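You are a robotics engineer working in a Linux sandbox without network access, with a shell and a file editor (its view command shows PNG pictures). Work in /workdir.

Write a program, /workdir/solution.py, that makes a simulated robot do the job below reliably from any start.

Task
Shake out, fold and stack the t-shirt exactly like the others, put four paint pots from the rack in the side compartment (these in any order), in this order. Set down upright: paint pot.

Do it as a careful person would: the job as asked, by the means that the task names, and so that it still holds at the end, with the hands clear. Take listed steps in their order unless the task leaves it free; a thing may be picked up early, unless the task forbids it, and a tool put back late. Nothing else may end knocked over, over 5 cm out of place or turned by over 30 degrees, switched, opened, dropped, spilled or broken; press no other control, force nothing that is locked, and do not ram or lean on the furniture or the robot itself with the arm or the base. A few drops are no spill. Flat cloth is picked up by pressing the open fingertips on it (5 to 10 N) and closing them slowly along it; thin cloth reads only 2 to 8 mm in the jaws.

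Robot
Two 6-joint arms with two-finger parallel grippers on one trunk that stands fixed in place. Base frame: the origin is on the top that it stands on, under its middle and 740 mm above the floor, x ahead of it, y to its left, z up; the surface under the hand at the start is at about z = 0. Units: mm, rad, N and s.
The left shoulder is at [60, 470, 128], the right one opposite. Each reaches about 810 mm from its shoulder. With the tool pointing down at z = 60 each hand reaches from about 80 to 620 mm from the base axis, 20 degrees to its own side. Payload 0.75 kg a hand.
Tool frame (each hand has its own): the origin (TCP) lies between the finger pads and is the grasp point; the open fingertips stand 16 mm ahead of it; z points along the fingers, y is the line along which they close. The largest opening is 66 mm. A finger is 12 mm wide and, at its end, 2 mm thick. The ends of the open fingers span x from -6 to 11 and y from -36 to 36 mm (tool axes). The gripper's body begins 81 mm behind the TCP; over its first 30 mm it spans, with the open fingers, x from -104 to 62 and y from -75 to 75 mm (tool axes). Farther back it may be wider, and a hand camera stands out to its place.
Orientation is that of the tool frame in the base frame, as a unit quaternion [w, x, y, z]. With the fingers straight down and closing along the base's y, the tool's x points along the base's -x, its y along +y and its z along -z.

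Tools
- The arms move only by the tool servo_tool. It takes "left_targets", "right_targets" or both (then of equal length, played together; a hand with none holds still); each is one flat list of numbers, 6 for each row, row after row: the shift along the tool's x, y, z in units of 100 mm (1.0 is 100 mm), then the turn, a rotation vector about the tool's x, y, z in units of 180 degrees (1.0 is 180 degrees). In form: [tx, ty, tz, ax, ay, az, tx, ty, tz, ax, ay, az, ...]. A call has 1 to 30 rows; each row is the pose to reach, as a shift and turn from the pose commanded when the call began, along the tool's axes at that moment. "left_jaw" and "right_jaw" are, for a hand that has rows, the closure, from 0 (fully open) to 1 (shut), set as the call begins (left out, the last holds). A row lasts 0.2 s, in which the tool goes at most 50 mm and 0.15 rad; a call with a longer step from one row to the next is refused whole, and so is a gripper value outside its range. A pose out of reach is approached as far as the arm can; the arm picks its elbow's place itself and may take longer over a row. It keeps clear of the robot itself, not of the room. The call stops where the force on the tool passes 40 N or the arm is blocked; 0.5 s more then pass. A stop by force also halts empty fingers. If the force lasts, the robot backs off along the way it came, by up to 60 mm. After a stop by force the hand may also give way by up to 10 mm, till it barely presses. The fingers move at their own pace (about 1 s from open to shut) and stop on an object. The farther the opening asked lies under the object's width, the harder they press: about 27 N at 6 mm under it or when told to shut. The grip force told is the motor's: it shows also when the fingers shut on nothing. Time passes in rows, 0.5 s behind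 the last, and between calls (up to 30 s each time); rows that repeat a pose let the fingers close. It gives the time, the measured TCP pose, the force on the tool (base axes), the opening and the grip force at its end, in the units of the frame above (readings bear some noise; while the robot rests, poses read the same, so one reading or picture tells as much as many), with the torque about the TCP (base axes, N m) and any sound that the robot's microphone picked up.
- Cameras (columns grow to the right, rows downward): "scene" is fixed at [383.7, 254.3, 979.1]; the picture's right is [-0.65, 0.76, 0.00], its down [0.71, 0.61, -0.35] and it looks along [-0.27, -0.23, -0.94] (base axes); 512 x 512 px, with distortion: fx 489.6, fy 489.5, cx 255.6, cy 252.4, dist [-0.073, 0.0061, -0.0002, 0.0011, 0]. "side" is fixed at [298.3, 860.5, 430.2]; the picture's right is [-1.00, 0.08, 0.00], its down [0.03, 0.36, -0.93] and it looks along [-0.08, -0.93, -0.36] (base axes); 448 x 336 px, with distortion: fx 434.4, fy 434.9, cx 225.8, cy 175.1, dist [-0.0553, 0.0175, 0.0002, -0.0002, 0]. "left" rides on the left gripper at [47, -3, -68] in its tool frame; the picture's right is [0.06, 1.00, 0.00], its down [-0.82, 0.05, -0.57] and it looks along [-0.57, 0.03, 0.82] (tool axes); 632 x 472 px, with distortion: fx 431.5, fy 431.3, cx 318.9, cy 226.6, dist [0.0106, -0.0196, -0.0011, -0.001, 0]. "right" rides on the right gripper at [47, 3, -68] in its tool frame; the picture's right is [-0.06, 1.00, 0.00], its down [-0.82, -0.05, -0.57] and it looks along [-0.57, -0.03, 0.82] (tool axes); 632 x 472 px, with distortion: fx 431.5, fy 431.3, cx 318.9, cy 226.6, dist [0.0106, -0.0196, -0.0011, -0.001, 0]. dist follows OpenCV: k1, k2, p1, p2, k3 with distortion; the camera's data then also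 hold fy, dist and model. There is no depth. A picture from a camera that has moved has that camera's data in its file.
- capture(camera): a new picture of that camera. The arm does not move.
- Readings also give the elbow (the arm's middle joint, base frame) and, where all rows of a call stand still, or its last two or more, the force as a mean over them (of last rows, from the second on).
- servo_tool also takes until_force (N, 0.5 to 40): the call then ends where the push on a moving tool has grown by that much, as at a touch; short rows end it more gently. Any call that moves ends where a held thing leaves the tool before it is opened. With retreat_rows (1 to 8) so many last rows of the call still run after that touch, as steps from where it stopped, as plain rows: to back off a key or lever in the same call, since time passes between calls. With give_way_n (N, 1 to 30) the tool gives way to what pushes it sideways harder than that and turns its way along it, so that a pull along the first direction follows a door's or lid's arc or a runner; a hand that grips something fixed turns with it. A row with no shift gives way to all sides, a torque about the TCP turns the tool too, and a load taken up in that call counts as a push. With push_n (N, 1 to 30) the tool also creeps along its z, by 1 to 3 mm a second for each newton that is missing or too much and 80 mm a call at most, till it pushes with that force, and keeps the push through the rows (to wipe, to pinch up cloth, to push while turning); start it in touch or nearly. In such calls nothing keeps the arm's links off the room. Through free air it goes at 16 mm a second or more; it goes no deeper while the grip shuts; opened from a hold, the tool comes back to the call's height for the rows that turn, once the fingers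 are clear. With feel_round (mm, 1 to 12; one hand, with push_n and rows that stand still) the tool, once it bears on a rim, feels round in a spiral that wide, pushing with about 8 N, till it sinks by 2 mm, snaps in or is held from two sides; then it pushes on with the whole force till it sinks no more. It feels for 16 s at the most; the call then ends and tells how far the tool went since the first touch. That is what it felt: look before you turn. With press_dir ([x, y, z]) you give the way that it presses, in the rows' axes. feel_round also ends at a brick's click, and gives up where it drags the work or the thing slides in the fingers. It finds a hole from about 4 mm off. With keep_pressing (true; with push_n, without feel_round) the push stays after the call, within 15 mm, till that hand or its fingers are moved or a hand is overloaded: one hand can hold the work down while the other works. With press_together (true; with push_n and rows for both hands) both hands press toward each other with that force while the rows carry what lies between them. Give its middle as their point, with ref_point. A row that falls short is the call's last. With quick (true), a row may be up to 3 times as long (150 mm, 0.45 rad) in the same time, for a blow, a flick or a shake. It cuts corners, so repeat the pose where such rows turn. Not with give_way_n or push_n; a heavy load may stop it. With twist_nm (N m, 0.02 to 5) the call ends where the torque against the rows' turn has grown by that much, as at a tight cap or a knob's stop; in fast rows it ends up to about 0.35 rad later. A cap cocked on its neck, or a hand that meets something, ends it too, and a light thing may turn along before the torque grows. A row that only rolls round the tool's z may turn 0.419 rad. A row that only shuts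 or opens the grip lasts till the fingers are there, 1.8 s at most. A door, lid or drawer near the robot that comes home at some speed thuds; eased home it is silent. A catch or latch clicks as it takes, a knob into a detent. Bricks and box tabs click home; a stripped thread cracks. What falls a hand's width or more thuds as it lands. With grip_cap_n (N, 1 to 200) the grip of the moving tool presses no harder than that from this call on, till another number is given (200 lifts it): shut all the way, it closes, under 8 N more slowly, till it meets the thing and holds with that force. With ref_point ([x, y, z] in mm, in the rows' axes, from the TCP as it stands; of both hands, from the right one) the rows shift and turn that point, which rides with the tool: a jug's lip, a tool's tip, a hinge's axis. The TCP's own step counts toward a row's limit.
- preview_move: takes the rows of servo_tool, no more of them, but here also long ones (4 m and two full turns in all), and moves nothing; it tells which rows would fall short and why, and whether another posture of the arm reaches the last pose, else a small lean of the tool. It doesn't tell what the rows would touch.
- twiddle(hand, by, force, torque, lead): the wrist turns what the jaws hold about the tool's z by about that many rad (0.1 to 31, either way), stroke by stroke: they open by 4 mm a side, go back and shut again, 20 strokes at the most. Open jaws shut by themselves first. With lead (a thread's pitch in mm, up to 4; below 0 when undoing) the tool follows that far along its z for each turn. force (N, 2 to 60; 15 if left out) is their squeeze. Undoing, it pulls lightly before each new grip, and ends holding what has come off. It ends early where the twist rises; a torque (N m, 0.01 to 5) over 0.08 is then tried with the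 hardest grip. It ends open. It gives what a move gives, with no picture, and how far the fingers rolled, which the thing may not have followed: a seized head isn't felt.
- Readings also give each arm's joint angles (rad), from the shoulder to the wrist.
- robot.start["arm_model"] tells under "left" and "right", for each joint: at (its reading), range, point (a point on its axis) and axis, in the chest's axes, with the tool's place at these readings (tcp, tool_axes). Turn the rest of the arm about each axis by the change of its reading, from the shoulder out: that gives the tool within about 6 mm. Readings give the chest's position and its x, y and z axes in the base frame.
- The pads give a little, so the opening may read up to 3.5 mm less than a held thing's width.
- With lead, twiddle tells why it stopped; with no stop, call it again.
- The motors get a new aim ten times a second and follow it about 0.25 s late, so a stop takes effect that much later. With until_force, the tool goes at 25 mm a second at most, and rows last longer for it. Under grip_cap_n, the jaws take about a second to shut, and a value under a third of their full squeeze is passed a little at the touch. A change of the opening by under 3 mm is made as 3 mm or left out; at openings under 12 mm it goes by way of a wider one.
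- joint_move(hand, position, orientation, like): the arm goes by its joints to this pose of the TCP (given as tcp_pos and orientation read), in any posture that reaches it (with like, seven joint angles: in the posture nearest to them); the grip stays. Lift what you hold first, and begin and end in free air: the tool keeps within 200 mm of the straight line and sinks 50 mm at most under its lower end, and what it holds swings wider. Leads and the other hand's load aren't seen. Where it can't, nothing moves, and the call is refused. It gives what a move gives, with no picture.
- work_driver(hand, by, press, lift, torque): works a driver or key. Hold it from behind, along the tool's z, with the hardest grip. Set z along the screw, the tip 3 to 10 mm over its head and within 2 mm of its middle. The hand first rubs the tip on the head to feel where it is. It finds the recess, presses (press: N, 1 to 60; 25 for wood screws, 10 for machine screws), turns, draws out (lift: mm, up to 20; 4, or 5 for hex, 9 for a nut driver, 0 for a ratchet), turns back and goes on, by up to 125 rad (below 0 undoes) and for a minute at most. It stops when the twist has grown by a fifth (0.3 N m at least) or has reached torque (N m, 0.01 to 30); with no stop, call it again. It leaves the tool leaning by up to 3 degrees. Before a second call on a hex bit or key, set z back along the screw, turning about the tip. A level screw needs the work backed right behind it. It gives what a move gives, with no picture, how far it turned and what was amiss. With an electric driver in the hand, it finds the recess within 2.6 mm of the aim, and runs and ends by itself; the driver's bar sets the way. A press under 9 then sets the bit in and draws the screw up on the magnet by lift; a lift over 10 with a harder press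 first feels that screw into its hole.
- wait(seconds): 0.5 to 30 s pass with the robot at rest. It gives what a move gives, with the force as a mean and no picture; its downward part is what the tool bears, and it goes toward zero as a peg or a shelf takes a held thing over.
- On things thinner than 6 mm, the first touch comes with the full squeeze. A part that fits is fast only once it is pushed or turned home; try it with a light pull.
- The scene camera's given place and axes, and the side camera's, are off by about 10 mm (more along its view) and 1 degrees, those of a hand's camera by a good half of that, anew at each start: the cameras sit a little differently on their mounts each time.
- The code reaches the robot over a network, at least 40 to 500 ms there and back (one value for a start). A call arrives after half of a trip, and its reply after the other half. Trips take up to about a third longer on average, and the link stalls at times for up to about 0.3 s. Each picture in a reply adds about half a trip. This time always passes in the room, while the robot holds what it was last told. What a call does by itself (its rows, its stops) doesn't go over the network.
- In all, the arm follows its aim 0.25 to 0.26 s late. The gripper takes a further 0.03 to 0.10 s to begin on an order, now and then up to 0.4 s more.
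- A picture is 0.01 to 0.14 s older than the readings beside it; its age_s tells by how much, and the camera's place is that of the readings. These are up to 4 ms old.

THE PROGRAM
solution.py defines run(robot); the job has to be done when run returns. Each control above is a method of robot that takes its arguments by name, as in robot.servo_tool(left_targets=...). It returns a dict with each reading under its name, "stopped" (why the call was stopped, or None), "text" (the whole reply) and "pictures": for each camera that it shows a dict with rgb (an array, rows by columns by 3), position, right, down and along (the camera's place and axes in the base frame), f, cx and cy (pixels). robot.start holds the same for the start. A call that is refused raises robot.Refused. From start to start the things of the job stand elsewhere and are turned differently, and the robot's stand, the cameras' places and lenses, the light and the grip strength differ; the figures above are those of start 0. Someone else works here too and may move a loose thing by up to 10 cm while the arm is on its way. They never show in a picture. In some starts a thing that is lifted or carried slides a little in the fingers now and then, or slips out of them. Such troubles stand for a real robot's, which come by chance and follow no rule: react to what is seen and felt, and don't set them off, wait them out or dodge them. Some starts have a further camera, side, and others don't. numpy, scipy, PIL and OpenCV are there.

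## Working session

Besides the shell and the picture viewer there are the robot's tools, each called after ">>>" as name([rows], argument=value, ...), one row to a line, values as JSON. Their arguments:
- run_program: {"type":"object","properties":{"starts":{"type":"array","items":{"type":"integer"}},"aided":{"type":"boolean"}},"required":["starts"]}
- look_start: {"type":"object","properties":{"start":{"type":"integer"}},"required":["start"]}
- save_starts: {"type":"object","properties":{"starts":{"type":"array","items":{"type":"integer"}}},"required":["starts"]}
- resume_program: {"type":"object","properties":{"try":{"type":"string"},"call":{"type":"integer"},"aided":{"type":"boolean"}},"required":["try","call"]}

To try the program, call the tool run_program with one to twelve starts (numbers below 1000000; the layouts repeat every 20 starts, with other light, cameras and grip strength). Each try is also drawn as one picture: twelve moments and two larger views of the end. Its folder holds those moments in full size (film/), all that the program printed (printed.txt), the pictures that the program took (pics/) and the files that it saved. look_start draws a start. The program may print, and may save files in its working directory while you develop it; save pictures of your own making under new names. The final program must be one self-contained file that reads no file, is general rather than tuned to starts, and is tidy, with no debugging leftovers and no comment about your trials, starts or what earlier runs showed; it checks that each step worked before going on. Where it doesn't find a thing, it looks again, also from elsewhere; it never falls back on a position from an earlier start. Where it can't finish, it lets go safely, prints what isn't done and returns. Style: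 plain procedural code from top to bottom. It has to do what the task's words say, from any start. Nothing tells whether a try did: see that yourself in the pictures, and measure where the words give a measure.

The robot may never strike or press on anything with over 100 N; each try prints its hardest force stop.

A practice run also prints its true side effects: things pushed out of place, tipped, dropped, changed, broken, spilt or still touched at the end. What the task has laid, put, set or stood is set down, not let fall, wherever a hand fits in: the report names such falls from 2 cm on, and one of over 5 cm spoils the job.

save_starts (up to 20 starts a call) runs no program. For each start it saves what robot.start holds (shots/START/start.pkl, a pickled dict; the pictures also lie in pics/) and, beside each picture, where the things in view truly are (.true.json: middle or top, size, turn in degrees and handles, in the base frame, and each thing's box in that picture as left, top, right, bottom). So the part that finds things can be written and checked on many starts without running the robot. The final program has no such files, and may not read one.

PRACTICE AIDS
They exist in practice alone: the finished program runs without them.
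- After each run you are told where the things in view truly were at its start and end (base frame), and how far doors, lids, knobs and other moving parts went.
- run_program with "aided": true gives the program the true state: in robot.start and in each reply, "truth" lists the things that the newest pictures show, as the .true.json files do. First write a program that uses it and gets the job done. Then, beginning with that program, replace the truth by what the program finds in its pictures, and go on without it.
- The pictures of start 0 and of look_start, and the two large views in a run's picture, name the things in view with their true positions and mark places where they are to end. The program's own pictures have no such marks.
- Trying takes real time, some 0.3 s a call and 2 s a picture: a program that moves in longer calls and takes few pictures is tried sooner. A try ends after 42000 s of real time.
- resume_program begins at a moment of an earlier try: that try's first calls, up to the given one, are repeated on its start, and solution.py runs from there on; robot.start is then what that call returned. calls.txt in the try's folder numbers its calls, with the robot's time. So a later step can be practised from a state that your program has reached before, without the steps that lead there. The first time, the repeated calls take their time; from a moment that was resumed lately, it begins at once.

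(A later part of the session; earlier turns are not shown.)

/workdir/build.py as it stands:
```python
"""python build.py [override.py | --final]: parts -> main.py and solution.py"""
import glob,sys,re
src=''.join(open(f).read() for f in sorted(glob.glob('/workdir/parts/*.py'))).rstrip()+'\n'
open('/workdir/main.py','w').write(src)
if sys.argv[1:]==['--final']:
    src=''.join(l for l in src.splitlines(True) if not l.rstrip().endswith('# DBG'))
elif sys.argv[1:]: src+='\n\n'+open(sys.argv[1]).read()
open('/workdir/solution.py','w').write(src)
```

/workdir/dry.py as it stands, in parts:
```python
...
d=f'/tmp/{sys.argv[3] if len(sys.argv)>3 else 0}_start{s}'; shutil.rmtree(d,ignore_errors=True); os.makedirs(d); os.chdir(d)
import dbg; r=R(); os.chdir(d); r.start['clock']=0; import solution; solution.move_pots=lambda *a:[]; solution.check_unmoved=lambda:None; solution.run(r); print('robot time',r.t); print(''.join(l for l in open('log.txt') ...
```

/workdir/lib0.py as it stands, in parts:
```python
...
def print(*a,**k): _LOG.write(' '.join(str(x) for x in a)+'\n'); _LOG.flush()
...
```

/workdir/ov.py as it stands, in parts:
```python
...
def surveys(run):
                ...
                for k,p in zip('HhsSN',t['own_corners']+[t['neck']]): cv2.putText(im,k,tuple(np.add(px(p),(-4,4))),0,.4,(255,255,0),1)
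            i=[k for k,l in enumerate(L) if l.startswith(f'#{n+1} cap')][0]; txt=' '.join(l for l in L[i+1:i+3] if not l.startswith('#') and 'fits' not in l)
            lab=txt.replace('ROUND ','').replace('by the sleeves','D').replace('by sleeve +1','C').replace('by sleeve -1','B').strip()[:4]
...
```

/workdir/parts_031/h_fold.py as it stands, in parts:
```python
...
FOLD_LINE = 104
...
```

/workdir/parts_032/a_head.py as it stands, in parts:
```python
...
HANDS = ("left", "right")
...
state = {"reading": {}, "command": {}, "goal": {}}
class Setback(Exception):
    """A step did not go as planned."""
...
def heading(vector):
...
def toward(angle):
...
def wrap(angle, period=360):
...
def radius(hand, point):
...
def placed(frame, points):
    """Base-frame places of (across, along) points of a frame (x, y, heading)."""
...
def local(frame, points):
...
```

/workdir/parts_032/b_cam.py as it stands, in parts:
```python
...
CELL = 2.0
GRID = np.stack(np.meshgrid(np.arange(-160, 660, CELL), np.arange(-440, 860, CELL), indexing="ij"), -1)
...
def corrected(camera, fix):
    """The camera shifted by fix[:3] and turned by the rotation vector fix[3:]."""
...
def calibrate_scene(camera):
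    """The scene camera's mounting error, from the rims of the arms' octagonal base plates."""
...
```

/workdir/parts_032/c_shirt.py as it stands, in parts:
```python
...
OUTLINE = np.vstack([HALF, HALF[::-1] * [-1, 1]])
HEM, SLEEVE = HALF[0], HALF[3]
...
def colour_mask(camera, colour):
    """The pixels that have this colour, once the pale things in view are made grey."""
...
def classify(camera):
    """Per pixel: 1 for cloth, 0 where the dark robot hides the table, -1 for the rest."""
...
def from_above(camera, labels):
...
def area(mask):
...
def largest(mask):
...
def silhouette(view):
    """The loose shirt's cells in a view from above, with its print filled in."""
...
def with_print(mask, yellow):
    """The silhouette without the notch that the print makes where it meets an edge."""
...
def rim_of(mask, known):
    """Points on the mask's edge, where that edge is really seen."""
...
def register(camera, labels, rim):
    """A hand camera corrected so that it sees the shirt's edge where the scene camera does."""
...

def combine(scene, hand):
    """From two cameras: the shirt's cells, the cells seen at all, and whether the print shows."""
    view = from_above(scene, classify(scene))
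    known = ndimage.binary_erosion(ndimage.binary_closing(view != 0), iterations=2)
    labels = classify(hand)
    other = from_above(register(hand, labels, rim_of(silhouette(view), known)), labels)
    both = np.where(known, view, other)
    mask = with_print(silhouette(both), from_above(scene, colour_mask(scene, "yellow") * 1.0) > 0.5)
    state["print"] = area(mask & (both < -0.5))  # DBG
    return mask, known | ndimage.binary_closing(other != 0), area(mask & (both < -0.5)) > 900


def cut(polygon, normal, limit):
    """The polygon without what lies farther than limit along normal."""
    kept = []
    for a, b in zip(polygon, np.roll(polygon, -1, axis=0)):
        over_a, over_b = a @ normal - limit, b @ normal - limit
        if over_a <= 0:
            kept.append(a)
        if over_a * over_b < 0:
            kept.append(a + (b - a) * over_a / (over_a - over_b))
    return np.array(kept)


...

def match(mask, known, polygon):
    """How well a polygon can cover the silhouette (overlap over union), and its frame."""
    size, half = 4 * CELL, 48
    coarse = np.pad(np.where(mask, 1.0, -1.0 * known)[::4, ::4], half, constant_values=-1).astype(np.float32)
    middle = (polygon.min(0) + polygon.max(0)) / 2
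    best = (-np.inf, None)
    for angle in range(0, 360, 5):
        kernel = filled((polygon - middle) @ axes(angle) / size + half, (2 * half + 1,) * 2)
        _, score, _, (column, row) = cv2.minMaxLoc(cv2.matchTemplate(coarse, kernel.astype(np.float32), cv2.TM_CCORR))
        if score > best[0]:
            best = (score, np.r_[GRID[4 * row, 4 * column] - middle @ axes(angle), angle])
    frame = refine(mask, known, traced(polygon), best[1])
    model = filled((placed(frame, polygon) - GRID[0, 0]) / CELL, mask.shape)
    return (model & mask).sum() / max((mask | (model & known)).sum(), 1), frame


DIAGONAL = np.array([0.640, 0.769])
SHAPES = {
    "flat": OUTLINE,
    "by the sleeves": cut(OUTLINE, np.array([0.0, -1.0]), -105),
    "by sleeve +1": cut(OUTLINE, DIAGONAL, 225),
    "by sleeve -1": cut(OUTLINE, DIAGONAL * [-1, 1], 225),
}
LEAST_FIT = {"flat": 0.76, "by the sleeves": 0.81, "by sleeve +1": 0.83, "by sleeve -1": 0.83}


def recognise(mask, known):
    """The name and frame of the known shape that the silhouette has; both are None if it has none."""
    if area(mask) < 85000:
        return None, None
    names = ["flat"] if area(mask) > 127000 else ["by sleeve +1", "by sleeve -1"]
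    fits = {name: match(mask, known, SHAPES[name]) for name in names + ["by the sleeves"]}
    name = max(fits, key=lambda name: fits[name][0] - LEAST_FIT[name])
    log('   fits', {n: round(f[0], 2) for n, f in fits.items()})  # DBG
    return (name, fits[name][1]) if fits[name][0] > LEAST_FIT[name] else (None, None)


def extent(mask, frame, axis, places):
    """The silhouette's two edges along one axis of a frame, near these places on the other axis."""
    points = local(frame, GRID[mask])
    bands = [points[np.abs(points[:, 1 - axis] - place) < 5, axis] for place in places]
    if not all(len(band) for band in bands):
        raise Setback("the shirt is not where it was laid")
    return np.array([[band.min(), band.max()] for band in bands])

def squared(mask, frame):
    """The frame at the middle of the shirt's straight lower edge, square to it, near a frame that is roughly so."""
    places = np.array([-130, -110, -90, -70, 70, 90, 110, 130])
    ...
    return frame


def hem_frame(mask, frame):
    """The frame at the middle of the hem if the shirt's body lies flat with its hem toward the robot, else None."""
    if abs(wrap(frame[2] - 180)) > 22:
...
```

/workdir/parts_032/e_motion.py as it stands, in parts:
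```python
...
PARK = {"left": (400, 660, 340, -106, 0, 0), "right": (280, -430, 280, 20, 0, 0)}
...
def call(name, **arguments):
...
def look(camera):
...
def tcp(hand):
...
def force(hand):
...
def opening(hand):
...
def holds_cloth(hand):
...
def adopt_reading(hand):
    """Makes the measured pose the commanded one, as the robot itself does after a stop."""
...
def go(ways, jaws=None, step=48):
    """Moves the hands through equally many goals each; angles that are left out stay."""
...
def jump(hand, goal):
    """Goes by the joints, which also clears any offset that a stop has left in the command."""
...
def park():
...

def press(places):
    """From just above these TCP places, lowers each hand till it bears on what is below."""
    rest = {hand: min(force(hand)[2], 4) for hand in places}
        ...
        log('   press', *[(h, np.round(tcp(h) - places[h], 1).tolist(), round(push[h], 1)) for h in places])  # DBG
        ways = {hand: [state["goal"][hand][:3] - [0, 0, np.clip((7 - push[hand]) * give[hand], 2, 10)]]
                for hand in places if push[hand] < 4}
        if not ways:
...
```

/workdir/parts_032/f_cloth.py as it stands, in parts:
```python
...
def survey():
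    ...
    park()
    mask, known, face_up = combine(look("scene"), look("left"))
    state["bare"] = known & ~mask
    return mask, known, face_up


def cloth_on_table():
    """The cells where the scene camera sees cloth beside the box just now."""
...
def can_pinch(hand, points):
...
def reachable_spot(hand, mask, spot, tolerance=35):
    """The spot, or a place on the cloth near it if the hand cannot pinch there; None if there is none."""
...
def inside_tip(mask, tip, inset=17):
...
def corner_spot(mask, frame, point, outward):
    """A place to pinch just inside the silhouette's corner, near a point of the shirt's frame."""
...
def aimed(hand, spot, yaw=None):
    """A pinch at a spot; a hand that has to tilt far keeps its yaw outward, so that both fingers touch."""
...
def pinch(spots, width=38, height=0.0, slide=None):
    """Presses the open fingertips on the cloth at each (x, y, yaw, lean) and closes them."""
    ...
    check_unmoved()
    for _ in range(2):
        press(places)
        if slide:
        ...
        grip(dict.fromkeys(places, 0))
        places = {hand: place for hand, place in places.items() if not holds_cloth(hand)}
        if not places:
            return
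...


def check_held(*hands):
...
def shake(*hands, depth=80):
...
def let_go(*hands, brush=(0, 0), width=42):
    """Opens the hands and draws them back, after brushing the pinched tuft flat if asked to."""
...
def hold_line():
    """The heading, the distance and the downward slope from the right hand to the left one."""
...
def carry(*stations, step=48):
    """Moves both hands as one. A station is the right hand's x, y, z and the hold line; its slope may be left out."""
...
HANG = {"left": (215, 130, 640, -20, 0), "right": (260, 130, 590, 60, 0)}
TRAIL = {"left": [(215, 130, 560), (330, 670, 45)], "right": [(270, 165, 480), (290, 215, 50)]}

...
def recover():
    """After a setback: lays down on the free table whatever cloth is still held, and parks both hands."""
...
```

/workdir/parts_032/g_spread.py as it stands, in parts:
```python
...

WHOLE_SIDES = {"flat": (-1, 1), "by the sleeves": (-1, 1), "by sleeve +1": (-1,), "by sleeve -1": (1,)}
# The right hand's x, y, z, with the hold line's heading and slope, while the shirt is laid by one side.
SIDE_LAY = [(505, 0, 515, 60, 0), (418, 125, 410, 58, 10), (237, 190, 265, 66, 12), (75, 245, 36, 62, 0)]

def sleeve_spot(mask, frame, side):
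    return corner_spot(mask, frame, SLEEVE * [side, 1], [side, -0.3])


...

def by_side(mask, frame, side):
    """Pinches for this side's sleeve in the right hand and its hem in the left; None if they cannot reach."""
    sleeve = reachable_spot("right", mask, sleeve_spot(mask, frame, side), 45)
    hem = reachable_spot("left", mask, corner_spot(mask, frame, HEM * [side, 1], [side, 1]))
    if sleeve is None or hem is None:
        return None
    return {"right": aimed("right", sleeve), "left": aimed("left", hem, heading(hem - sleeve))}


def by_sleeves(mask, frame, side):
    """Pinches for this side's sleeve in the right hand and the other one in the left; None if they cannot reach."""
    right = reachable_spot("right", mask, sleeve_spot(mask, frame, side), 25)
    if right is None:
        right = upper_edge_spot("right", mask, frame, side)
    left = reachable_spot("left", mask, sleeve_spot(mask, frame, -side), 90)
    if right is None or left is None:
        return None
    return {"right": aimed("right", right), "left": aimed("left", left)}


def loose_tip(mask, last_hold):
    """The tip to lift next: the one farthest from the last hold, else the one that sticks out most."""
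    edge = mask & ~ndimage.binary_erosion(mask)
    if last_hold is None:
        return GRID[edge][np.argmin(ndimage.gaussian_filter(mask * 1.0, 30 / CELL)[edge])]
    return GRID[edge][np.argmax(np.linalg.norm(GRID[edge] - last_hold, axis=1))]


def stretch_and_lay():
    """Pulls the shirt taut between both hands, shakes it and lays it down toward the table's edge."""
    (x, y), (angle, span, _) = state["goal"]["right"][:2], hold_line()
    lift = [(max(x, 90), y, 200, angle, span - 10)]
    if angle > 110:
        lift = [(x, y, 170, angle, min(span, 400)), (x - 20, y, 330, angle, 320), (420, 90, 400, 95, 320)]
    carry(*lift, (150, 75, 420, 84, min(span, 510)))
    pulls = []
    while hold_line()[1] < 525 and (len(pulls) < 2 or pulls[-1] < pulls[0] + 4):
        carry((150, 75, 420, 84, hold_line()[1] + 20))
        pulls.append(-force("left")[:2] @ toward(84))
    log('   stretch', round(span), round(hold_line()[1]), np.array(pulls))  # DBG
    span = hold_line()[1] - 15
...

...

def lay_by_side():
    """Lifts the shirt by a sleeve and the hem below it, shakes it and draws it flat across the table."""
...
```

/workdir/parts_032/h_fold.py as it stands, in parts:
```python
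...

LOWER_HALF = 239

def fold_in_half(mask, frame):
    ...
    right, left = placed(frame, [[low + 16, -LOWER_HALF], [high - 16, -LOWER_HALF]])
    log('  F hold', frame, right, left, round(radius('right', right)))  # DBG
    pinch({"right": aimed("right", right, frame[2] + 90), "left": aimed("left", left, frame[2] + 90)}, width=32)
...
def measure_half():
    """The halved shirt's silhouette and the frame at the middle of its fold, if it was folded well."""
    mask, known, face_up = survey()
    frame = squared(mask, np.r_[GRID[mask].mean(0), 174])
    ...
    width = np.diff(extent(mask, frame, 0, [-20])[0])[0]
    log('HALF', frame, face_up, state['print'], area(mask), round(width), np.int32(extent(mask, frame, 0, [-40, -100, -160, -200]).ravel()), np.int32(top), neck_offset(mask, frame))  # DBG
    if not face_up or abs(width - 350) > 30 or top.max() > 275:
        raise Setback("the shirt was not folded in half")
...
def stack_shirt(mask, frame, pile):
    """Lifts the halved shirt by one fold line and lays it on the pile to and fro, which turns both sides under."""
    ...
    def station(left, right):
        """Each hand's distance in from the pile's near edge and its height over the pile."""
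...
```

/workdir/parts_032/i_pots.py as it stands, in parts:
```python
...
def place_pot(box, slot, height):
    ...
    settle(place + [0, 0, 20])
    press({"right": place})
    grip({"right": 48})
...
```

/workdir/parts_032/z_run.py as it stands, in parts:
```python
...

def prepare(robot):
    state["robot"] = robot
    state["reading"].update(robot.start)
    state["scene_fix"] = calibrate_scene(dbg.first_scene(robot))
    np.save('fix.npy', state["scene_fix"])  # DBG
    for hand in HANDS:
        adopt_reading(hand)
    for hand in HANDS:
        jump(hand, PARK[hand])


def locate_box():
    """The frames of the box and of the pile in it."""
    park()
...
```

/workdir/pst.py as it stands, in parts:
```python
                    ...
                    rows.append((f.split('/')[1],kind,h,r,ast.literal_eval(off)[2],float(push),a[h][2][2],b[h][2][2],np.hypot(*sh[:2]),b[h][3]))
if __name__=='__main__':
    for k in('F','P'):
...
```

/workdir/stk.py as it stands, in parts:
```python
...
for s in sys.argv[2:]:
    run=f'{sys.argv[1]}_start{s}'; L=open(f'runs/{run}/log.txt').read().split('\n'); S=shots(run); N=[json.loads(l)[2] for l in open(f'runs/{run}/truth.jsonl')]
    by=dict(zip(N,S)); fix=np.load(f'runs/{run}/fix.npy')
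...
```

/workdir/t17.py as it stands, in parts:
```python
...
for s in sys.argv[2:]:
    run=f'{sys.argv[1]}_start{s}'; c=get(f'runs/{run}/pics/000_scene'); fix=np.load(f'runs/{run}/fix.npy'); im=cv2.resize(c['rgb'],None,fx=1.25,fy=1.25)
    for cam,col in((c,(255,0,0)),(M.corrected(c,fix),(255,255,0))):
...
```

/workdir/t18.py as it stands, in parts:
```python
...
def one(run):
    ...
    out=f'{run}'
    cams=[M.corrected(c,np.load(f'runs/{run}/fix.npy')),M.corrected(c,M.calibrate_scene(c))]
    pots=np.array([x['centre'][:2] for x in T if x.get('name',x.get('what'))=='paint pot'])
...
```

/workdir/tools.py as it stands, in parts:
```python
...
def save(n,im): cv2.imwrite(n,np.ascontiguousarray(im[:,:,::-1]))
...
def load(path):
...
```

View /workdir/v/a.png

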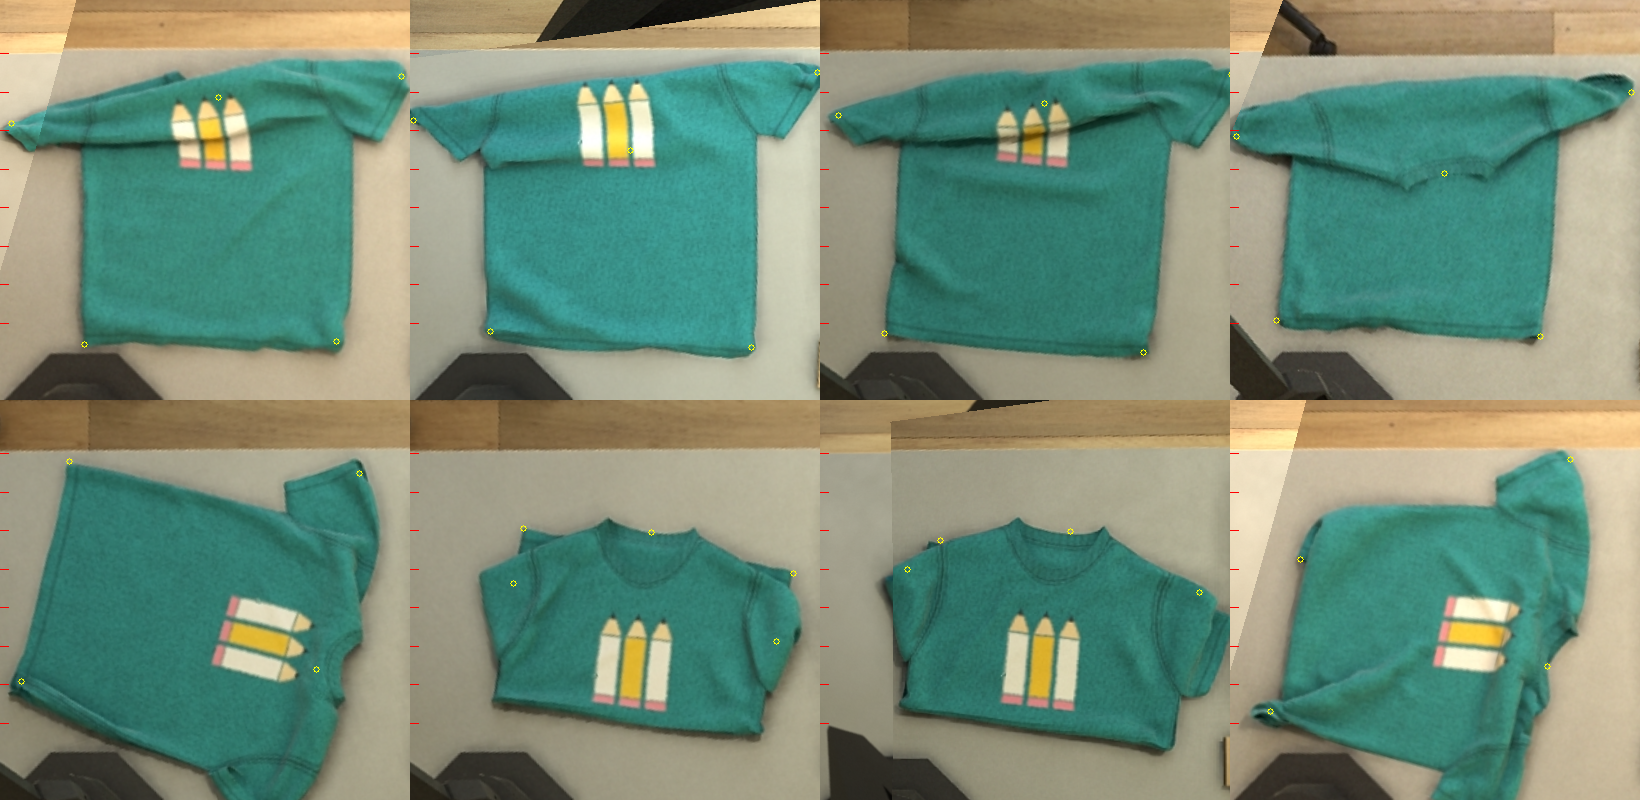

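```bash
cd /workdir && python - <<'E'
import re
def sub(f,a,b):
    s=open(f).read(); assert s.count(a)==1,(f,a,s.count(a)); open(f,'w').write(s.replace(a,b))
def between(f,a,b,new):
    s=open(f).read(); i=s.index(a); j=s.index(b,i) if b else len(s); open(f,'w').write(s[:i]+new+s[j:])
c='parts/c_shirt.py'
between(c,'def combine(','def cut(','''def combine(scene, hand):
    """From two cameras: the shirt's cells, the cells seen at all, and the cells of the print."""
    view = from_above(scene, classify(scene))
    known = ndimage.binary_erosion(ndimage.binary_closing(view != 0), iterations=2)
    labels = classify(hand)
    other = from_above(register(hand, labels, rim_of(silhouette(view), known)), labels)
    both = np.where(known, view, other)
    mask = with_print(silhouette(both), from_above(scene, colour_mask(scene, "yellow") * 1.0) > 0.5)
    printed = largest(ndimage.binary_closing(ndimage.binary_opening(mask & (both < -0.5)), iterations=4))
    return mask, known | ndimage.binary_closing(other != 0), printed


''')
sub(c,'def match(mask, known, polygon):','def match(mask, known, polygon, angles):')
sub(c,'for angle in range(0, 360, 5):\n        kernel','for angle in angles:\n        kernel')
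between(c,'DIAGONAL =','def squared(','''DIAGONAL = np.array([0.640, 0.769])
# The shapes that the shirt takes when it is laid down by two of its corners, with the least fit that counts.
SHAPES = {
    "open": (cut(OUTLINE, np.array([0.0, -1.0]), -55), 0.76),
    "by sleeve +1": (cut(OUTLINE, DIAGONAL, 225), 0.83),
    "by sleeve -1": (cut(OUTLINE, DIAGONAL * [-1, 1], 225), 0.83),
}


def recognise(mask, known, expected):
    """The name and frame of the shape that the silhouette has, among expected names and headings; else None twice."""
    if area(mask) < 85000:
        return None, None
    fits = {name: match(mask, known, SHAPES[name][0], range(angle - 25, angle + 26, 5)) for name, angle in expected.items()}
    name = max(fits, key=lambda name: fits[name][0] - SHAPES[name][1])
    log('   fits', {n: round(f[0], 2) for n, f in fits.items()})  # DBG
    return (name, fits[name][1]) if fits[name][0] > SHAPES[name][1] else (None, None)


def extent(mask, frame, axis, places):
    """The silhouette's two edges along one axis of a frame, near these places on the other axis."""
    points = local(frame, GRID[mask])
    bands = [points[np.abs(points[:, 1 - axis] - place) < 5, axis] for place in places]
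    return np.array([[band.min(), band.max()] if len(band) else [0, 0] for band in bands])


''')
between(c,'def hem_frame(',None,'''def waist_frame(mask, printed):
    """The frame at the print's lower edge if the shirt lies open and face up, hem toward the robot; else None."""
    if area(printed) < 4000:
        return None
    frame, places = np.r_[GRID[printed].mean(0), 175], np.arange(20, 150, 15)
    for _ in range(3):
        frame[:2] = placed(frame, [0, np.percentile(local(frame, GRID[printed])[:, 1], 99)])
        sides = extent(mask, frame, 0, places)
        slope, offset = np.polyfit(places, sides.mean(1), 1)
        frame = np.r_[placed(frame, [offset, 0]), frame[2] - np.degrees(np.arctan(slope))]
    aside = local(frame, GRID[printed])[:, 0].mean()
    log('   body', frame, np.int32(np.diff(sides).ravel()), round(aside), np.int32(extent(mask, frame, 1, [-140, 0, 140])[:, 1]))  # DBG
    square = abs(wrap(frame[2] - 175)) < 22 and abs(aside) < 20 and np.abs(np.diff(sides) - 345).max() < 24
    return frame if square else None


''')
f='parts/f_cloth.py'
sub(f,'''    mask, known, face_up = combine(look("scene"), look("left"))
    state["bare"] = known & ~mask
    return mask, known, face_up''','''    mask, known, printed = combine(look("scene"), look("left"))
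    state["bare"] = known & ~mask
    return mask, known, printed''')
sub(f,'''    for _ in range(2):
        press(places)''','''    for least_wad in (2.0, 2.0, 0.8):
        press(places)''')
sub(f,'if not holds_cloth(hand)}\n        if not places','if not least_wad < opening(hand) < 22}\n        if not places')
sub(f,'"left": [(215, 130, 560), (330, 670, 45)]','"left": [(215, 90, 565), (330, 625, 45)]')
e='parts/e_motion.py'
sub(e,'''np.clip((7 - push[hand]) * give[hand], 2, 10)]]
                for hand in places if push[hand] < 4}''','''np.clip((least + 2.5 - push[hand]) * give[hand], 2, 10)]]
                for hand in places if push[hand] < least}''')
sub(e,'def press(places):','def press(places, least=5.5):')
sub(e,'till it bears on what is below."""','till it bears on what is below with the least force."""')
sub('parts/i_pots.py','press({"right": place})','press({"right": place}, least=4)')
g='parts/g_spread.py'
between(g,'WHOLE_SIDES =','# The right hand','''WHOLE_SIDES = {"open": (-1, 1), "by sleeve +1": (-1,), "by sleeve -1": (1,)}
BEYOND_EDGE = np.array([3000.0, 300])
''')
between(g,'def sleeve_spot(',None,'''def by_side(mask, frame, side):
    """Pinches for this side's sleeve in the right hand and its hem in the left; None if they cannot reach."""
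    sleeve = reachable_spot("right", mask, corner_spot(mask, frame, SLEEVE * [side, 1], [side, -0.3]), 45)
    hem = reachable_spot("left", mask, corner_spot(mask, frame, HEM * [side, 1], [side, 1]))
    if sleeve is None or hem is None:
        return None
    return {"right": aimed("right", sleeve), "left": aimed("left", hem, heading(hem - sleeve))}


def shoulder_spot(hand, mask, frame, side):
    """A place just inside a sleeve's upper edge, near the shoulder, where the hand can pinch; None if there is none."""
    for across in side * np.array([195, 210, 180, 225, 165, 150]):
        top, bottom = extent(mask, frame, 1, [across])[0]
        spot = placed(frame, [across - 6 * side, top + 15])
        if top < min(110, bottom - 30) and can_pinch(hand, spot):
            return spot
    return None


def by_shoulders(mask, frame, side):
    """Pinches for this side's shoulder in the right hand and the other one in the left; None if they cannot reach."""
    spots = {"right": shoulder_spot("right", mask, frame, side), "left": shoulder_spot("left", mask, frame, -side)}
    if any(spot is None for spot in spots.values()):
        return None
    return {hand: aimed(hand, spot) for hand, spot in spots.items()}


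def loose_tip(mask, last_hold):
    """The tip to lift next: the one farthest from the last hold, else the one that sticks out most."""
    edge = mask & ~ndimage.binary_erosion(mask)
    if last_hold is None:
        return GRID[edge][np.argmin(ndimage.gaussian_filter(mask * 1.0, 30 / CELL)[edge])]
    return GRID[edge][np.argmax(np.linalg.norm(GRID[edge] - last_hold, axis=1))]


def stretch_and_shake(*station):
    """Lifts the shirt with both hands to a station, pulls it taut and shakes it; returns the hands' distance."""
    (x, y), (angle, span, _) = state["goal"]["right"][:2], hold_line()
    lift = [(max(x, 90), y, 200, angle, span - 10)]
    if angle > 110:
        lift = [(x, y, 170, angle, min(span, 400)), (x - 20, y, 330, angle, 320), (420, 90, 400, 95, 320)]
    carry(*lift, (*station, min(span, 510)))
    pulls = []
    while hold_line()[1] < 525 and (len(pulls) < 2 or pulls[-1] < pulls[0] + 4):
        carry((*station, hold_line()[1] + 20))
        pulls.append(-force("left")[:2] @ toward(station[3]))
    log('   stretch', round(span), round(hold_line()[1]), np.array(pulls))  # DBG
    span = hold_line()[1] - 15
    carry((*station, span))
    shake(*HANDS)
    return span


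def draw_out(mask, last_hold, both_hands):
    """Shakes the shirt by one tip and trails it over the table; with both hands, takes its far end too.

    Returns the place from which the next tip should be farthest."""
    spot = reachable_spot("left", mask, inside_tip(mask, loose_tip(mask, last_hold), 14), 500)
    if spot is None:
        raise Setback("the shirt is out of reach")
    pinch({"left": aimed("left", spot)})
    go({"left": [(*spot, 200), (260, 230, 450), HANG["left"]]})
    shake("left", depth=100)
    go({"left": TRAIL["left"]})
    check_held("left")
    strip = cloth_on_table()
    end = inside_tip(strip, loose_tip(strip, tcp("left")[:2]), 16) if both_hands and strip.any() else None
    if end is not None: log('   far end', end, round(np.linalg.norm(end - tcp('left')[:2])), round(radius('right', end)))  # DBG
    if end is None or not can_pinch("right", end):
        let_go("left")
        return tcp("left")[:2]
    pinch({"right": aimed("right", end)})
    span = stretch_and_shake(150, 75, 420, 84)
    carry((150, 75, 380, 84, span), (504, max(state["wall"], 25) + 25, 42, 95, span), step=42)
    let_go(*HANDS)
    return BEYOND_EDGE


def lay_by_shoulders():
    """Lifts the shirt by both shoulders, shakes it and lays it down with its hem toward the robot."""
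    y = max(state["wall"], 25) + 35
    span = stretch_and_shake(165, y + 60, 495, 79)
    carry((145, y + 60, 415, 79, span), (550, y, 62, 82, span), step=42)
    let_go(*HANDS)


def lay_by_side():
    """Lifts the shirt by a sleeve and the hem below it, shakes it and draws it flat across the table."""
    (x, y), (angle, span, _) = state["goal"]["right"][:2], hold_line()
    log('   side hold', round(angle), round(span))  # DBG
    taut = min(span, 362)
    carry((x, y, 150, angle, span), (300, 105, 535, 80, taut))
    shake(*HANDS)
    shift = np.clip(state["wall"] - 45, -12, 10)
    path = [(x, y + shift, z, angle, taut, slope) for x, y, z, angle, slope in SIDE_LAY]
    carry(path[0])
    carry(*path[1:], step=42)
    let_go(*HANDS)


# The shapes that each move can leave, with their headings from the neck toward the hem.
OUTCOMES = {draw_out: {"open": 180, "by sleeve +1": 45, "by sleeve -1": 325},
            lay_by_side: {"open": 75}, lay_by_shoulders: {"open": 175}}


def next_move(mask, name, frame, face_up, last_move):
    """The move that brings a known shape on, and its pinches; None twice if the hands can reach none.

    The shirt keeps its face up if the right hand takes side -1, and is turned over if it takes side +1."""
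    right_side = -1 if face_up else 1
    options = [(lay_by_side, side) for side in sorted(WHOLE_SIDES[name], key=lambda side: side != right_side)]
    shoulders = [(lay_by_shoulders, right_side), (lay_by_shoulders, -right_side)]
    if last_move is not lay_by_shoulders and name != "by sleeve -1":
        options.insert(0, shoulders[0])
    for move, side in options + shoulders:
        pinches = (by_side if move is lay_by_side else by_shoulders)(mask, frame, side)
        if pinches:
            log('   move', move.__name__, side, {h: np.int32(p).tolist() for h, p in pinches.items()})  # DBG
            return move, pinches
    return None, None


def spread_shirt():
    """Works the shirt until it lies open and face up; returns its silhouette and the frame at its waist."""
    last_move, last_hold, lays = draw_out, None, 0
    for count in range(16):
        try:
            mask, known, printed = survey()
            waist = waist_frame(mask, printed)
            if waist is not None:
                log('ROUND ready', waist, 'area', area(mask), 'print', area(printed))  # DBG
                return mask, waist
            name, frame = recognise(mask, known, OUTCOMES[last_move]) if lays < 5 else (None, None)
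            log('ROUND', name, frame, 'area', area(mask), 'print', area(printed))  # DBG
            move, pinches = next_move(mask, name, frame, area(printed) > 900, last_move) if name else (None, None)
            if move:
                lays += 1
                pinch(pinches)
                last_move, last_hold = move, None
                move()
            else:
                last_move, lays = draw_out, 0
                last_hold = draw_out(mask, last_hold, both_hands=count > 0)
        except Setback as setback:
            log('SETBACK', setback)  # DBG
            recover()
            last_hold = None
    raise Setback("the shirt would not lie open")


''')
h='parts/h_fold.py'
between(h,'LOWER_HALF = 239','    log(\'  F hold','''FOLD_LINE = -12  # from the print's lower edge


def fold_in_half(mask, frame):
    """Lifts the shirt by the middle of both sides and draws it down again with its lower half underneath."""
    places = np.arange(20, 110, 15)
    low, high = np.array([FOLD_LINE, 1]) @ np.polyfit(places, extent(mask, frame, 0, places), 1)
    right, left = placed(frame, [[low + 16, FOLD_LINE], [high - 16, FOLD_LINE]])
''')
sub(h,'mask, known, face_up = survey()','mask, _, printed = survey()')
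sub(h,"frame, face_up, state['print'], area","frame, area(printed), area")
sub(h,'''    if not face_up or abs(width - 350) > 30 or top.max() > 275:''','''    if area(printed) < 7000 or abs(width - 350) > 30 or top.max() > 262 or top[3:6].min() < 212:''')
z='parts/z_run.py'
between(z,'def prepare','def locate_box','''def prepare(robot):
    """Parks the arms and calibrates the scene camera."""
    state["robot"] = robot
    state["reading"].update(robot.start)
    for hand in HANDS:
        adopt_reading(hand)
    for hand in HANDS:
        jump(hand, PARK[hand])
    state["scene_fix"] = calibrate_scene(call("capture", camera="scene")["pictures"]["scene"])
    np.save('fix.npy', state["scene_fix"])  # DBG


''')
E
cat > o_cap.py <<'E'
class TimeUp(Exception): pass
_survey = survey
def survey():
    if state['reading']['clock'] > CAP: raise TimeUp
    return _survey()
CAP = 420
def inspect(pile):
    park(); log('STACKED'); look('scene'); go({'right': [(200, -200, 330, 0, -6)]}); look('right')
    go({'right': [(*(pile[:2] + [-5, -5]), 360, 45, -30)]}); look('right'); park()
def run(robot):
    prepare(robot)
    box, pile = locate_box()
    try:
        for _ in range(3):
            try:
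                fold_in_half(*spread_shirt())
                half = measure_half()
                box, pile = locate_box()
                stack_shirt(*half, pile)
                inspect(pile)
                break
            except Setback as setback:
                log('SETBACK', setback)
                recover()
    except TimeUp:
        log('TIMEUP')
E
python build.py o_cap.py
cat > t20.py <<'E'
import sys,numpy as np,main as M,json; from data import *; from ov import surveys
from multiprocessing import Pool
M.log=lambda *a:OUT.append(' '.join(map(str,a))); M.state['wall']=40
def one(run):
    global OUT; OUT=[]
    L=open(f'runs/{run}/log.txt').read().split('\n'); last=M.draw_out
    for n,a,b,T in surveys(run)[1:]:
        i=[k for k,l in enumerate(L) if l.startswith(f'#{n+1} cap')][0]; txt=' '.join(l for l in L[i+1:i+6] if not l.startswith('#') and 'fits' not in l and 'press' not in l)
        sc=M.corrected(get(a),np.load(f'runs/{run}/fix.npy')); mask,known,pr=M.combine(sc,get(b))
        if M.area(mask)>85000 and 'HALF' not in txt:
            OUT.append(f'{run} #{n} print {M.area(pr)} was: {txt[6:50]}')
            w=M.waist_frame(mask,pr)
            if w is not None: OUT.append('   READY')
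            else:
                name,fr=M.recognise(mask,known,M.OUTCOMES[last])
                if name: OUT.append(f'   {name} {np.round(fr)}'); M.next_move(mask,name,fr,M.area(pr)>900,last)
        last=M.lay_by_side if 'lay_by_side' in txt else M.lay_by_shoulders if 'stretch_and' in txt or 'lay_by_sh' in txt else M.draw_out
    return '\n'.join(OUT).replace('\n   ',' | ').replace('np.float64','')
if __name__=='__main__':
    with Pool(2) as p: print('\n'.join(p.map(one,[f'{sys.argv[1]}_start{s}' for s in sys.argv[2:]])))
E
python t20.py 032 20 21 22 23 25 28 31 | cut -c1-330
```

```text
032_start20 #47 print 0.0 was: None None area 95460.0 print 8.0 up False    | fits {'open': 0.6, 'by sleeve +1': 0.8, 'by sleeve -1': 0.81}
032_start20 #73 print 5860.0 was: None None area 91336.0 print 5828.0 up True  | body [398.6 421.1 195.6] [410 390 369 341 243 225 214 186  83] -36 [140 157   4] | fits {'open': 0.58, 'by sleeve +1': 0.75, 'by sleeve -1': 0.76}
032_start20 #99 print 0.0 was: None None area 91796.0 print 40.0 up False   | fits {'open': 0.57, 'by sleeve +1': 0.78, 'by sleeve -1': 0.76}
032_start20 #153 print 0.0 was: by sleeve +1 [279.1 191.   47.2] area 102344 | fits {'open': 0.64, 'by sleeve +1': 0.88, 'by sleeve -1': 0.79} | by sleeve +1 [279. 191.  47.] | move lay_by_shoulders 1 {'right': [467, 115, 55, 0], 'left': [199, 383, -31, 0]}
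032_start20 #174 print 0.0 was: by the sleeves [639.3 278.7 171.3] area 1227 | fits {'open': 0.76}
032_start20 #201 print 0.0 was: None None area 89708.0 print 64.0 up False   | fits {'open': 0.51, 'by sleeve +1': 0.66, 'by sleeve -1': 0.7}
032_start20 #255 print 0.0 was: by sleeve +1 [301.5 157.   49.1] area 99572. | fits {'open': 0.6, 'by sleeve +1': 0.85, 'by sleeve -1': 0.78} | by sleeve +1 [301. 157.  49.] | move lay_by_shoulders 1 {'right': [486, 82, 52, 0], 'left': [217, 348, -37, 0]}
032_start20 #275 print 1196.0 was: by the sleeves [624.3 308.3 181.5] area 1221 | fits {'open': 0.78} | open [571. 312. 183.] | move lay_by_side -1 {'right': [478, 68, 52, 0], 'left': [200, 174, -20, 0]}
032_start21 #43 print 3088.0 was: by sleeve -1 [253.4 449.9 324.5] area 101812 | fits {'open': 0.65, 'by sleeve +1': 0.78, 'by sleeve -1': 0.87} | by sleeve -1 [253. 450. 325.] | move lay_by_side 1 {'right': [189, 207, 79, 0], 'left': [508, 52, -25, 0]}
032_start21 #59 print 0.0 was: flat [269.9  89.8  75.7] area 147476.0 print | fits {'open': 0.87} | open [265.  83.  75.] | move lay_by_shoulders 1 {'right': [466, 104, 54, 0], 'left': [106, 219, -79, 0]}
032_start21 #80 print 0.0 was: by the sleeves [599.7 338.9 180.7] area 1165 | fits {'open': 0.77} | open [547. 353. 183.] | move lay_by_side -1 {'right': [492, 78, 51, 0], 'left': [178, 203, -21, 0]}
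032_start21 #107 print 0.0 was: None None area 99516.0 print 56.0 up False   | fits {'open': 0.61, 'by sleeve +1': 0.76, 'by sleeve -1': 0.68}
032_start21 #146 print 20.0 was: by sleeve +1 [284.6 164.1  44.9] area 101572 | fits {'open': 0.64, 'by sleeve +1': 0.87, 'by sleeve -1': 0.79} | by sleeve +1 [285. 164.  45.] | move lay_by_shoulders 1 {'right': [463, 75, 53, 0], 'left': [220, 366, -32, 0]}
032_start21 #166 print 0.0 was: by the sleeves [618.1 327.2 184.4] area 1200 | fits {'open': 0.77} | open [566. 335. 186.] | move lay_by_side -1 {'right': [503, 92, 51, 0], 'left': [193, 150, -10, 0]}
032_start22 #46 print 2208.0 was: by sleeve -1 [259.6 466.9 326.5] area 108240 | fits {'open': 0.7, 'by sleeve +1': 0.79, 'by sleeve -1': 0.92} | by sleeve -1 [260. 467. 327.] | move lay_by_side 1 {'right': [198, 214, 78, 0], 'left': [518, 91, -21, 0]}
032_start22 #62 print 0.0 was: by the sleeves [235.3  58.3  70.4] area 1369 | fits {'open': 0.85} | open [253.  77.  71.] | move lay_by_shoulders 1 {'right': [458, 95, 54, 0], 'left': [101, 221, -80, 0]}
032_start22 #82 print 20.0 was: by the sleeves [613.1 333.3 182. ] area 1167 | fits {'open': 0.77} | open [558. 347. 185.] | move lay_by_side -1 {'right': [501, 77, 51, 0], 'left': [196, 184, -19, 0]}
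032_start22 #98 print 0.0 was: by the sleeves [257.8  57.6  73.9] area 1230 | fits {'open': 0.77} | open [276. 105.  74.] | move lay_by_shoulders 1 {'right': [478, 125, 54, 0], 'left': [115, 230, -76, 0]}
032_start22 #116 print 0.0 was: by the sleeves [639.1 297.7 178.3] area 1220 | fits {'open': 0.78} | open [582. 318. 182.] | move lay_by_side -1 {'right': [511, 60, 49, 0], 'left': [198, 166, -18, 0]}
032_start23 #44 print 4836.0 was: None None area 93120.0 print 4788.0 up True  | body [516.3 328.2 141.1] [309 331 332 333 335 334 335 335 335] -11 [198 211 217] | fits {'open': 0.69, 'by sleeve +1': 0.72, 'by sleeve -1': 0.78}
032_start23 #69 print 20.0 was: by sleeve -1 [260.6 439.6 325.5] area 96312. | fits {'open': 0.62, 'by sleeve +1': 0.79, 'by sleeve -1': 0.84} | by sleeve -1 [261. 440. 325.] | move lay_by_side 1 {'right': [221, 226, 76, 0], 'left': [507, 69, -28, 0]}
032_start23 #85 print 8848.0 was: by the sleeves [237.1  57.7  72. ] area 1278 | body [250. 360. 223.] [370 324 302 267 218 176 137 106 114] -117 [133 215 -60] | fits {'open': 0.78} | open [278. 103.  77.] | move lay_by_shoulders -1 {'right': [112, 224, 85, 0], 'left': [479, 135, -38, 0]}
032_start23 #102 print 8640.0 was: by the sleeves [625.8 295.9 179.4] area 1329 | body [400.1 297.4 179.6] [348 346 348 348 348 348 348 348 346] 7 [229 228 227] | READY
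032_start23 #160 print 0.0 was: by sleeve +1 [279.9 158.5  46.4] area 109340 | fits {'open': 0.66, 'by sleeve +1': 0.89, 'by sleeve -1': 0.79} | by sleeve +1 [280. 158.  46.] | move lay_by_shoulders 1 {'right': [462, 76, 53, 0], 'left': [201, 349, -40, 0]}
032_start23 #179 print 68.0 was: by the sleeves [617.2 327.2 181. ] area 1200 | fits {'open': 0.77} | open [567. 329. 181.] | move lay_by_side -1 {'right': [503, 60, 50, 0], 'left': [190, 200, -24, 0]}
032_start25 #44 print 9264.0 was: by sleeve -1 [256.6 466.5 326.2] area 108920 | body [421.8 258.5 177.8] [437 474 468 446 317 246 181 161 158] 121 [-37 235 211] | fits {'open': 0.69, 'by sleeve +1': 0.78, 'by sleeve -1': 0.91} | by sleeve -1 [257. 467. 326.] | move lay_by_side 1 {'right': [200, 214, 78, 0], 'left': [513, 78, -2
032_start25 #71 print 9216.0 was: by sleeve -1 [255.2 464.8 325.8] area 109264 | body [421.3 260.9 179.7] [426 462 465 449 343 272 205 158 153] 121 [-23 235 208] | fits {'open': 0.63}
032_start25 #87 print 0.0 was: by the sleeves [239.3  80.9  76.7] area 1303 | fits {'open': 0.83} | open [254. 120.  74.] | move lay_by_shoulders 1 {'right': [454, 135, 56, 0], 'left': [91, 238, -82, 0]}
032_start25 #107 print 884.0 was: by the sleeves [609.  372.2 184.6] area 1215 | fits {'open': 0.8} | open [559. 375. 186.] | move lay_by_side -1 {'right': [499, 107, 52, 0], 'left': [187, 207, -17, 0]}
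032_start25 #135 print 7128.0 was: None None area 100504.0 print 7092.0 up True | body [201.7 310.  175. ] [0 0 0 0 0 0 0 0 0] 0 [-2  0 -6] | fits {'open': 0.61, 'by sleeve +1': 0.77, 'by sleeve -1': 0.68}
032_start25 #174 print 5372.0 was: by sleeve -1 [249.9 457.  326.3] area 103516 | body [414.3 251.9 176.3] [465 481 465 374 316 256 189 166 158] 120 [-38 228 209] | fits {'open': 0.66, 'by sleeve +1': 0.8, 'by sleeve -1': 0.88} | by sleeve -1 [250. 457. 326.] | move lay_by_side 1 {'right': [194, 210, 78, 0], 'left': [507, 75, -2
032_start25 #190 print 0.0 was: by the sleeves [246.   76.8  74.2] area 1377 | fits {'open': 0.87} | open [255. 117.  74.] | move lay_by_shoulders 1 {'right': [456, 136, 56, 0], 'left': [93, 241, -81, 0]}
032_start25 #208 print 0.0 was: by the sleeves [615.1 347.4 181.8] area 1226 | fits {'open': 0.81} | open [563. 358. 184.] | move lay_by_side -1 {'right': [502, 92, 51, 0], 'left': [199, 183, -16, 0]}
032_start28 #46 print 20.0 was: None None area 122760.0 print 48.0 up False  | fits {'open': 0.67, 'by sleeve +1': 0.78, 'by sleeve -1': 0.73}
032_start28 #71 print 0.0 was: by sleeve -1 [280.4 458.7 319.2] area 123760 | fits {'open': 0.73, 'by sleeve +1': 0.8, 'by sleeve -1': 0.87} | by sleeve -1 [280. 459. 319.] | move lay_by_side 1 {'right': [190, 212, 79, 0], 'left': [513, 56, -25, 0]}
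032_start28 #87 print 10248.0 was: flat [261.   89.1  76.1] area 151456.0 print | body [249.6 339.1 220.6] [376 360 304 284 250 204 162 138 120] -113 [145 212 -59] | fits {'open': 0.92} | open [262.  86.  76.] | move lay_by_shoulders -1 {'right': [98, 213, 86, 0], 'left': [460, 102, -42, 0]}
032_start28 #107 print 6672.0 was: by the sleeves [619.9 291.  176.2] area 1368 | body [406.4 303.7 176.6] [346 345 347 347 344 344 341 340 342] 0 [238 242 235] | READY
032_start31 #99 print 6552.0 was: by sleeve -1 [242.3 431.8 329.4] area 101712 | body [343.6 396.5 218. ] [340 340 322 293 275 261 249 159  99] -55 [136 197   0] | fits {'open': 0.63, 'by sleeve +1': 0.79, 'by sleeve -1': 0.87} | by sleeve -1 [242. 432. 329.] | move lay_by_side 1 {'right': [195, 220, 78, 0], 'left': [510, 68, -2
032_start31 #116 print 0.0 was: flat [254.9 106.2  75.5] area 154684.0 print | fits {'open': 0.93} | open [252. 102.  75.] | move lay_by_shoulders 1 {'right': [454, 124, 56, 0], 'left': [91, 232, -82, 0]}
032_start31 #137 print 20.0 was: by the sleeves [612.6 342.2 183. ] area 1169 | fits {'open': 0.76}
```

```bash
cd /workdir && sed -i 's/-55), 0.76)/-55), 0.74)/' parts/c_shirt.py && python build.py o_cap.py && sed -i "s/solution.run(r)/solution.calibrate_scene=lambda c:np.load(f'\/workdir\/runs\/{run}\/fix.npy'); solution.run(r)/" dry.py && python dry.py 032_start28 19,46,71,87,107,124 0 | tail -40; python dry.py 032_start21 146,59,166 0 | grep -E "!!|NEAR|move|SETB" | head -20
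```

```text
robot time 259.59999999999997
BOX [ 369.7 -154.1   -1.1] pile [ 372.8 -203.2   -2.1] wall 16.83
ROUND None None area 58080.0 print 0.0
   fits {'open': 0.67, 'by sleeve +1': 0.78, 'by sleeve -1': 0.73}
ROUND None None area 122760.0 print 20.0
   far end [512.5  53.6] 600 692
   NEAR left [203 582 421] r=182
   NEAR left [203 582 421] r=182
   stretch 605 530 [0.]
   fits {'open': 0.73, 'by sleeve +1': 0.8, 'by sleeve -1': 0.87}
ROUND by sleeve -1 [280.4 458.7 319.2] area 123760.0 print 0.0
   move lay_by_side 1 {'right': [190, 212, 79, 0], 'left': [513, 56, -25, 0]}
   side hold -25 357
   body [249.6 339.1 220.6] [376 360 304 284 250 204 162 138 120] -113 [145 212 -59]
   fits {'open': 0.92}
ROUND open [261.8  86.4  76.3] area 151456.0 print 10248.0
   move lay_by_shoulders -1 {'right': [98, 213, 86, 0], 'left': [460, 102, -42, 0]}
   NEAR left [237 492 496] r=179
   NEAR left [237 492 496] r=179
   stretch 380 540 [0. 0. 0. 0. 0. 0. 0. 0.]
   body [406.4 303.7 176.6] [346 345 347 347 344 344 341 340 342] 0 [238 242 235]
ROUND ready [406.4 303.7 176.6] area 136860.0 print 6672.0
  F hold [406.4 303.7 176.6] [409.2 145.5] [427.7 460.5] 708
   NEAR left [239 469  33] r=180
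   NEAR left [239 469  33] r=180
   NEAR left [239 469  33] r=180
HALF [205.3 299.2 171.8] 10468.0 88816.0 348 [-173  172 -193  197 -205  213 -187  169] [220 221 231 256 243 251 228 225 226] 4
BOX [ 369.7 -154.2   -1.2] pile [ 372.8 -203.3   -2.2] wall 16.74
  P hold -97 -235 37 3.5 3.5 [210.6 211.5] [400.3 173.1] 188 180
STACKED

   move lay_by_shoulders 1 {'right': [463, 75, 53, 0], 'left': [220, 366, -32, 0]}
   NEAR left [237 490 496] r=178
   NEAR left [237 490 496] r=178
   move lay_by_side -1 {'right': [461, 108, 55, 0], 'left': [72, 235, -17, 0]}
   NEAR left [175 366 341] r=155
   NEAR left [142 393 289] r=113
   NEAR left [203 582 421] r=182
   NEAR left [203 582 421] r=182
   move lay_by_side -1 {'right': [503, 92, 51, 0], 'left': [193, 150, -10, 0]}
   NEAR left [220 506  37] r=164
   NEAR left [220 506  37] r=164
   NEAR left [220 506  37] r=164
   NEAR left [228 507 181] r=172
   NEAR left [203 582 421] r=182
   NEAR left [203 582 421] r=182
   move lay_by_side -1 {'right': [503, 92, 51, 0], 'left': [193, 150, -10, 0]}
   NEAR left [220 506  37] r=164
   NEAR left [220 506  37] r=164
   NEAR left [220 506  37] r=164
   NEAR left [228 507 181] r=172
```

```bash
cd /workdir && python - <<'E'
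def sub(f,a,b):
    s=open(f).read(); assert s.count(a)==1,(f,a,s.count(a)); open(f,'w').write(s.replace(a,b))
g='parts/g_spread.py'
sub(g,'def stretch_and_shake(*station):','def stretch_and_shake(station, widest):')
sub(g,'(*station, min(span, 510)))','(*station, min(span, widest - 15)))')
sub(g,'hold_line()[1] < 525 and','hold_line()[1] < widest and')
sub(g,'stretch_and_shake(150, 75, 420, 84)','stretch_and_shake((150, 75, 420, 84), 525)')
sub(g,'stretch_and_shake(165, y + 60, 495, 79)','stretch_and_shake((165, y + 60, 495, 79), 410)')
E
python build.py o_cap.py && python dry.py 032_start28 19,46,71,87,107,124 0 | grep -E "stretch|robot time|STACK"
```

```text
robot time 253.59999999999997
   stretch 605 530 [0.]
   stretch 380 420 [0. 0.]
STACKED
```

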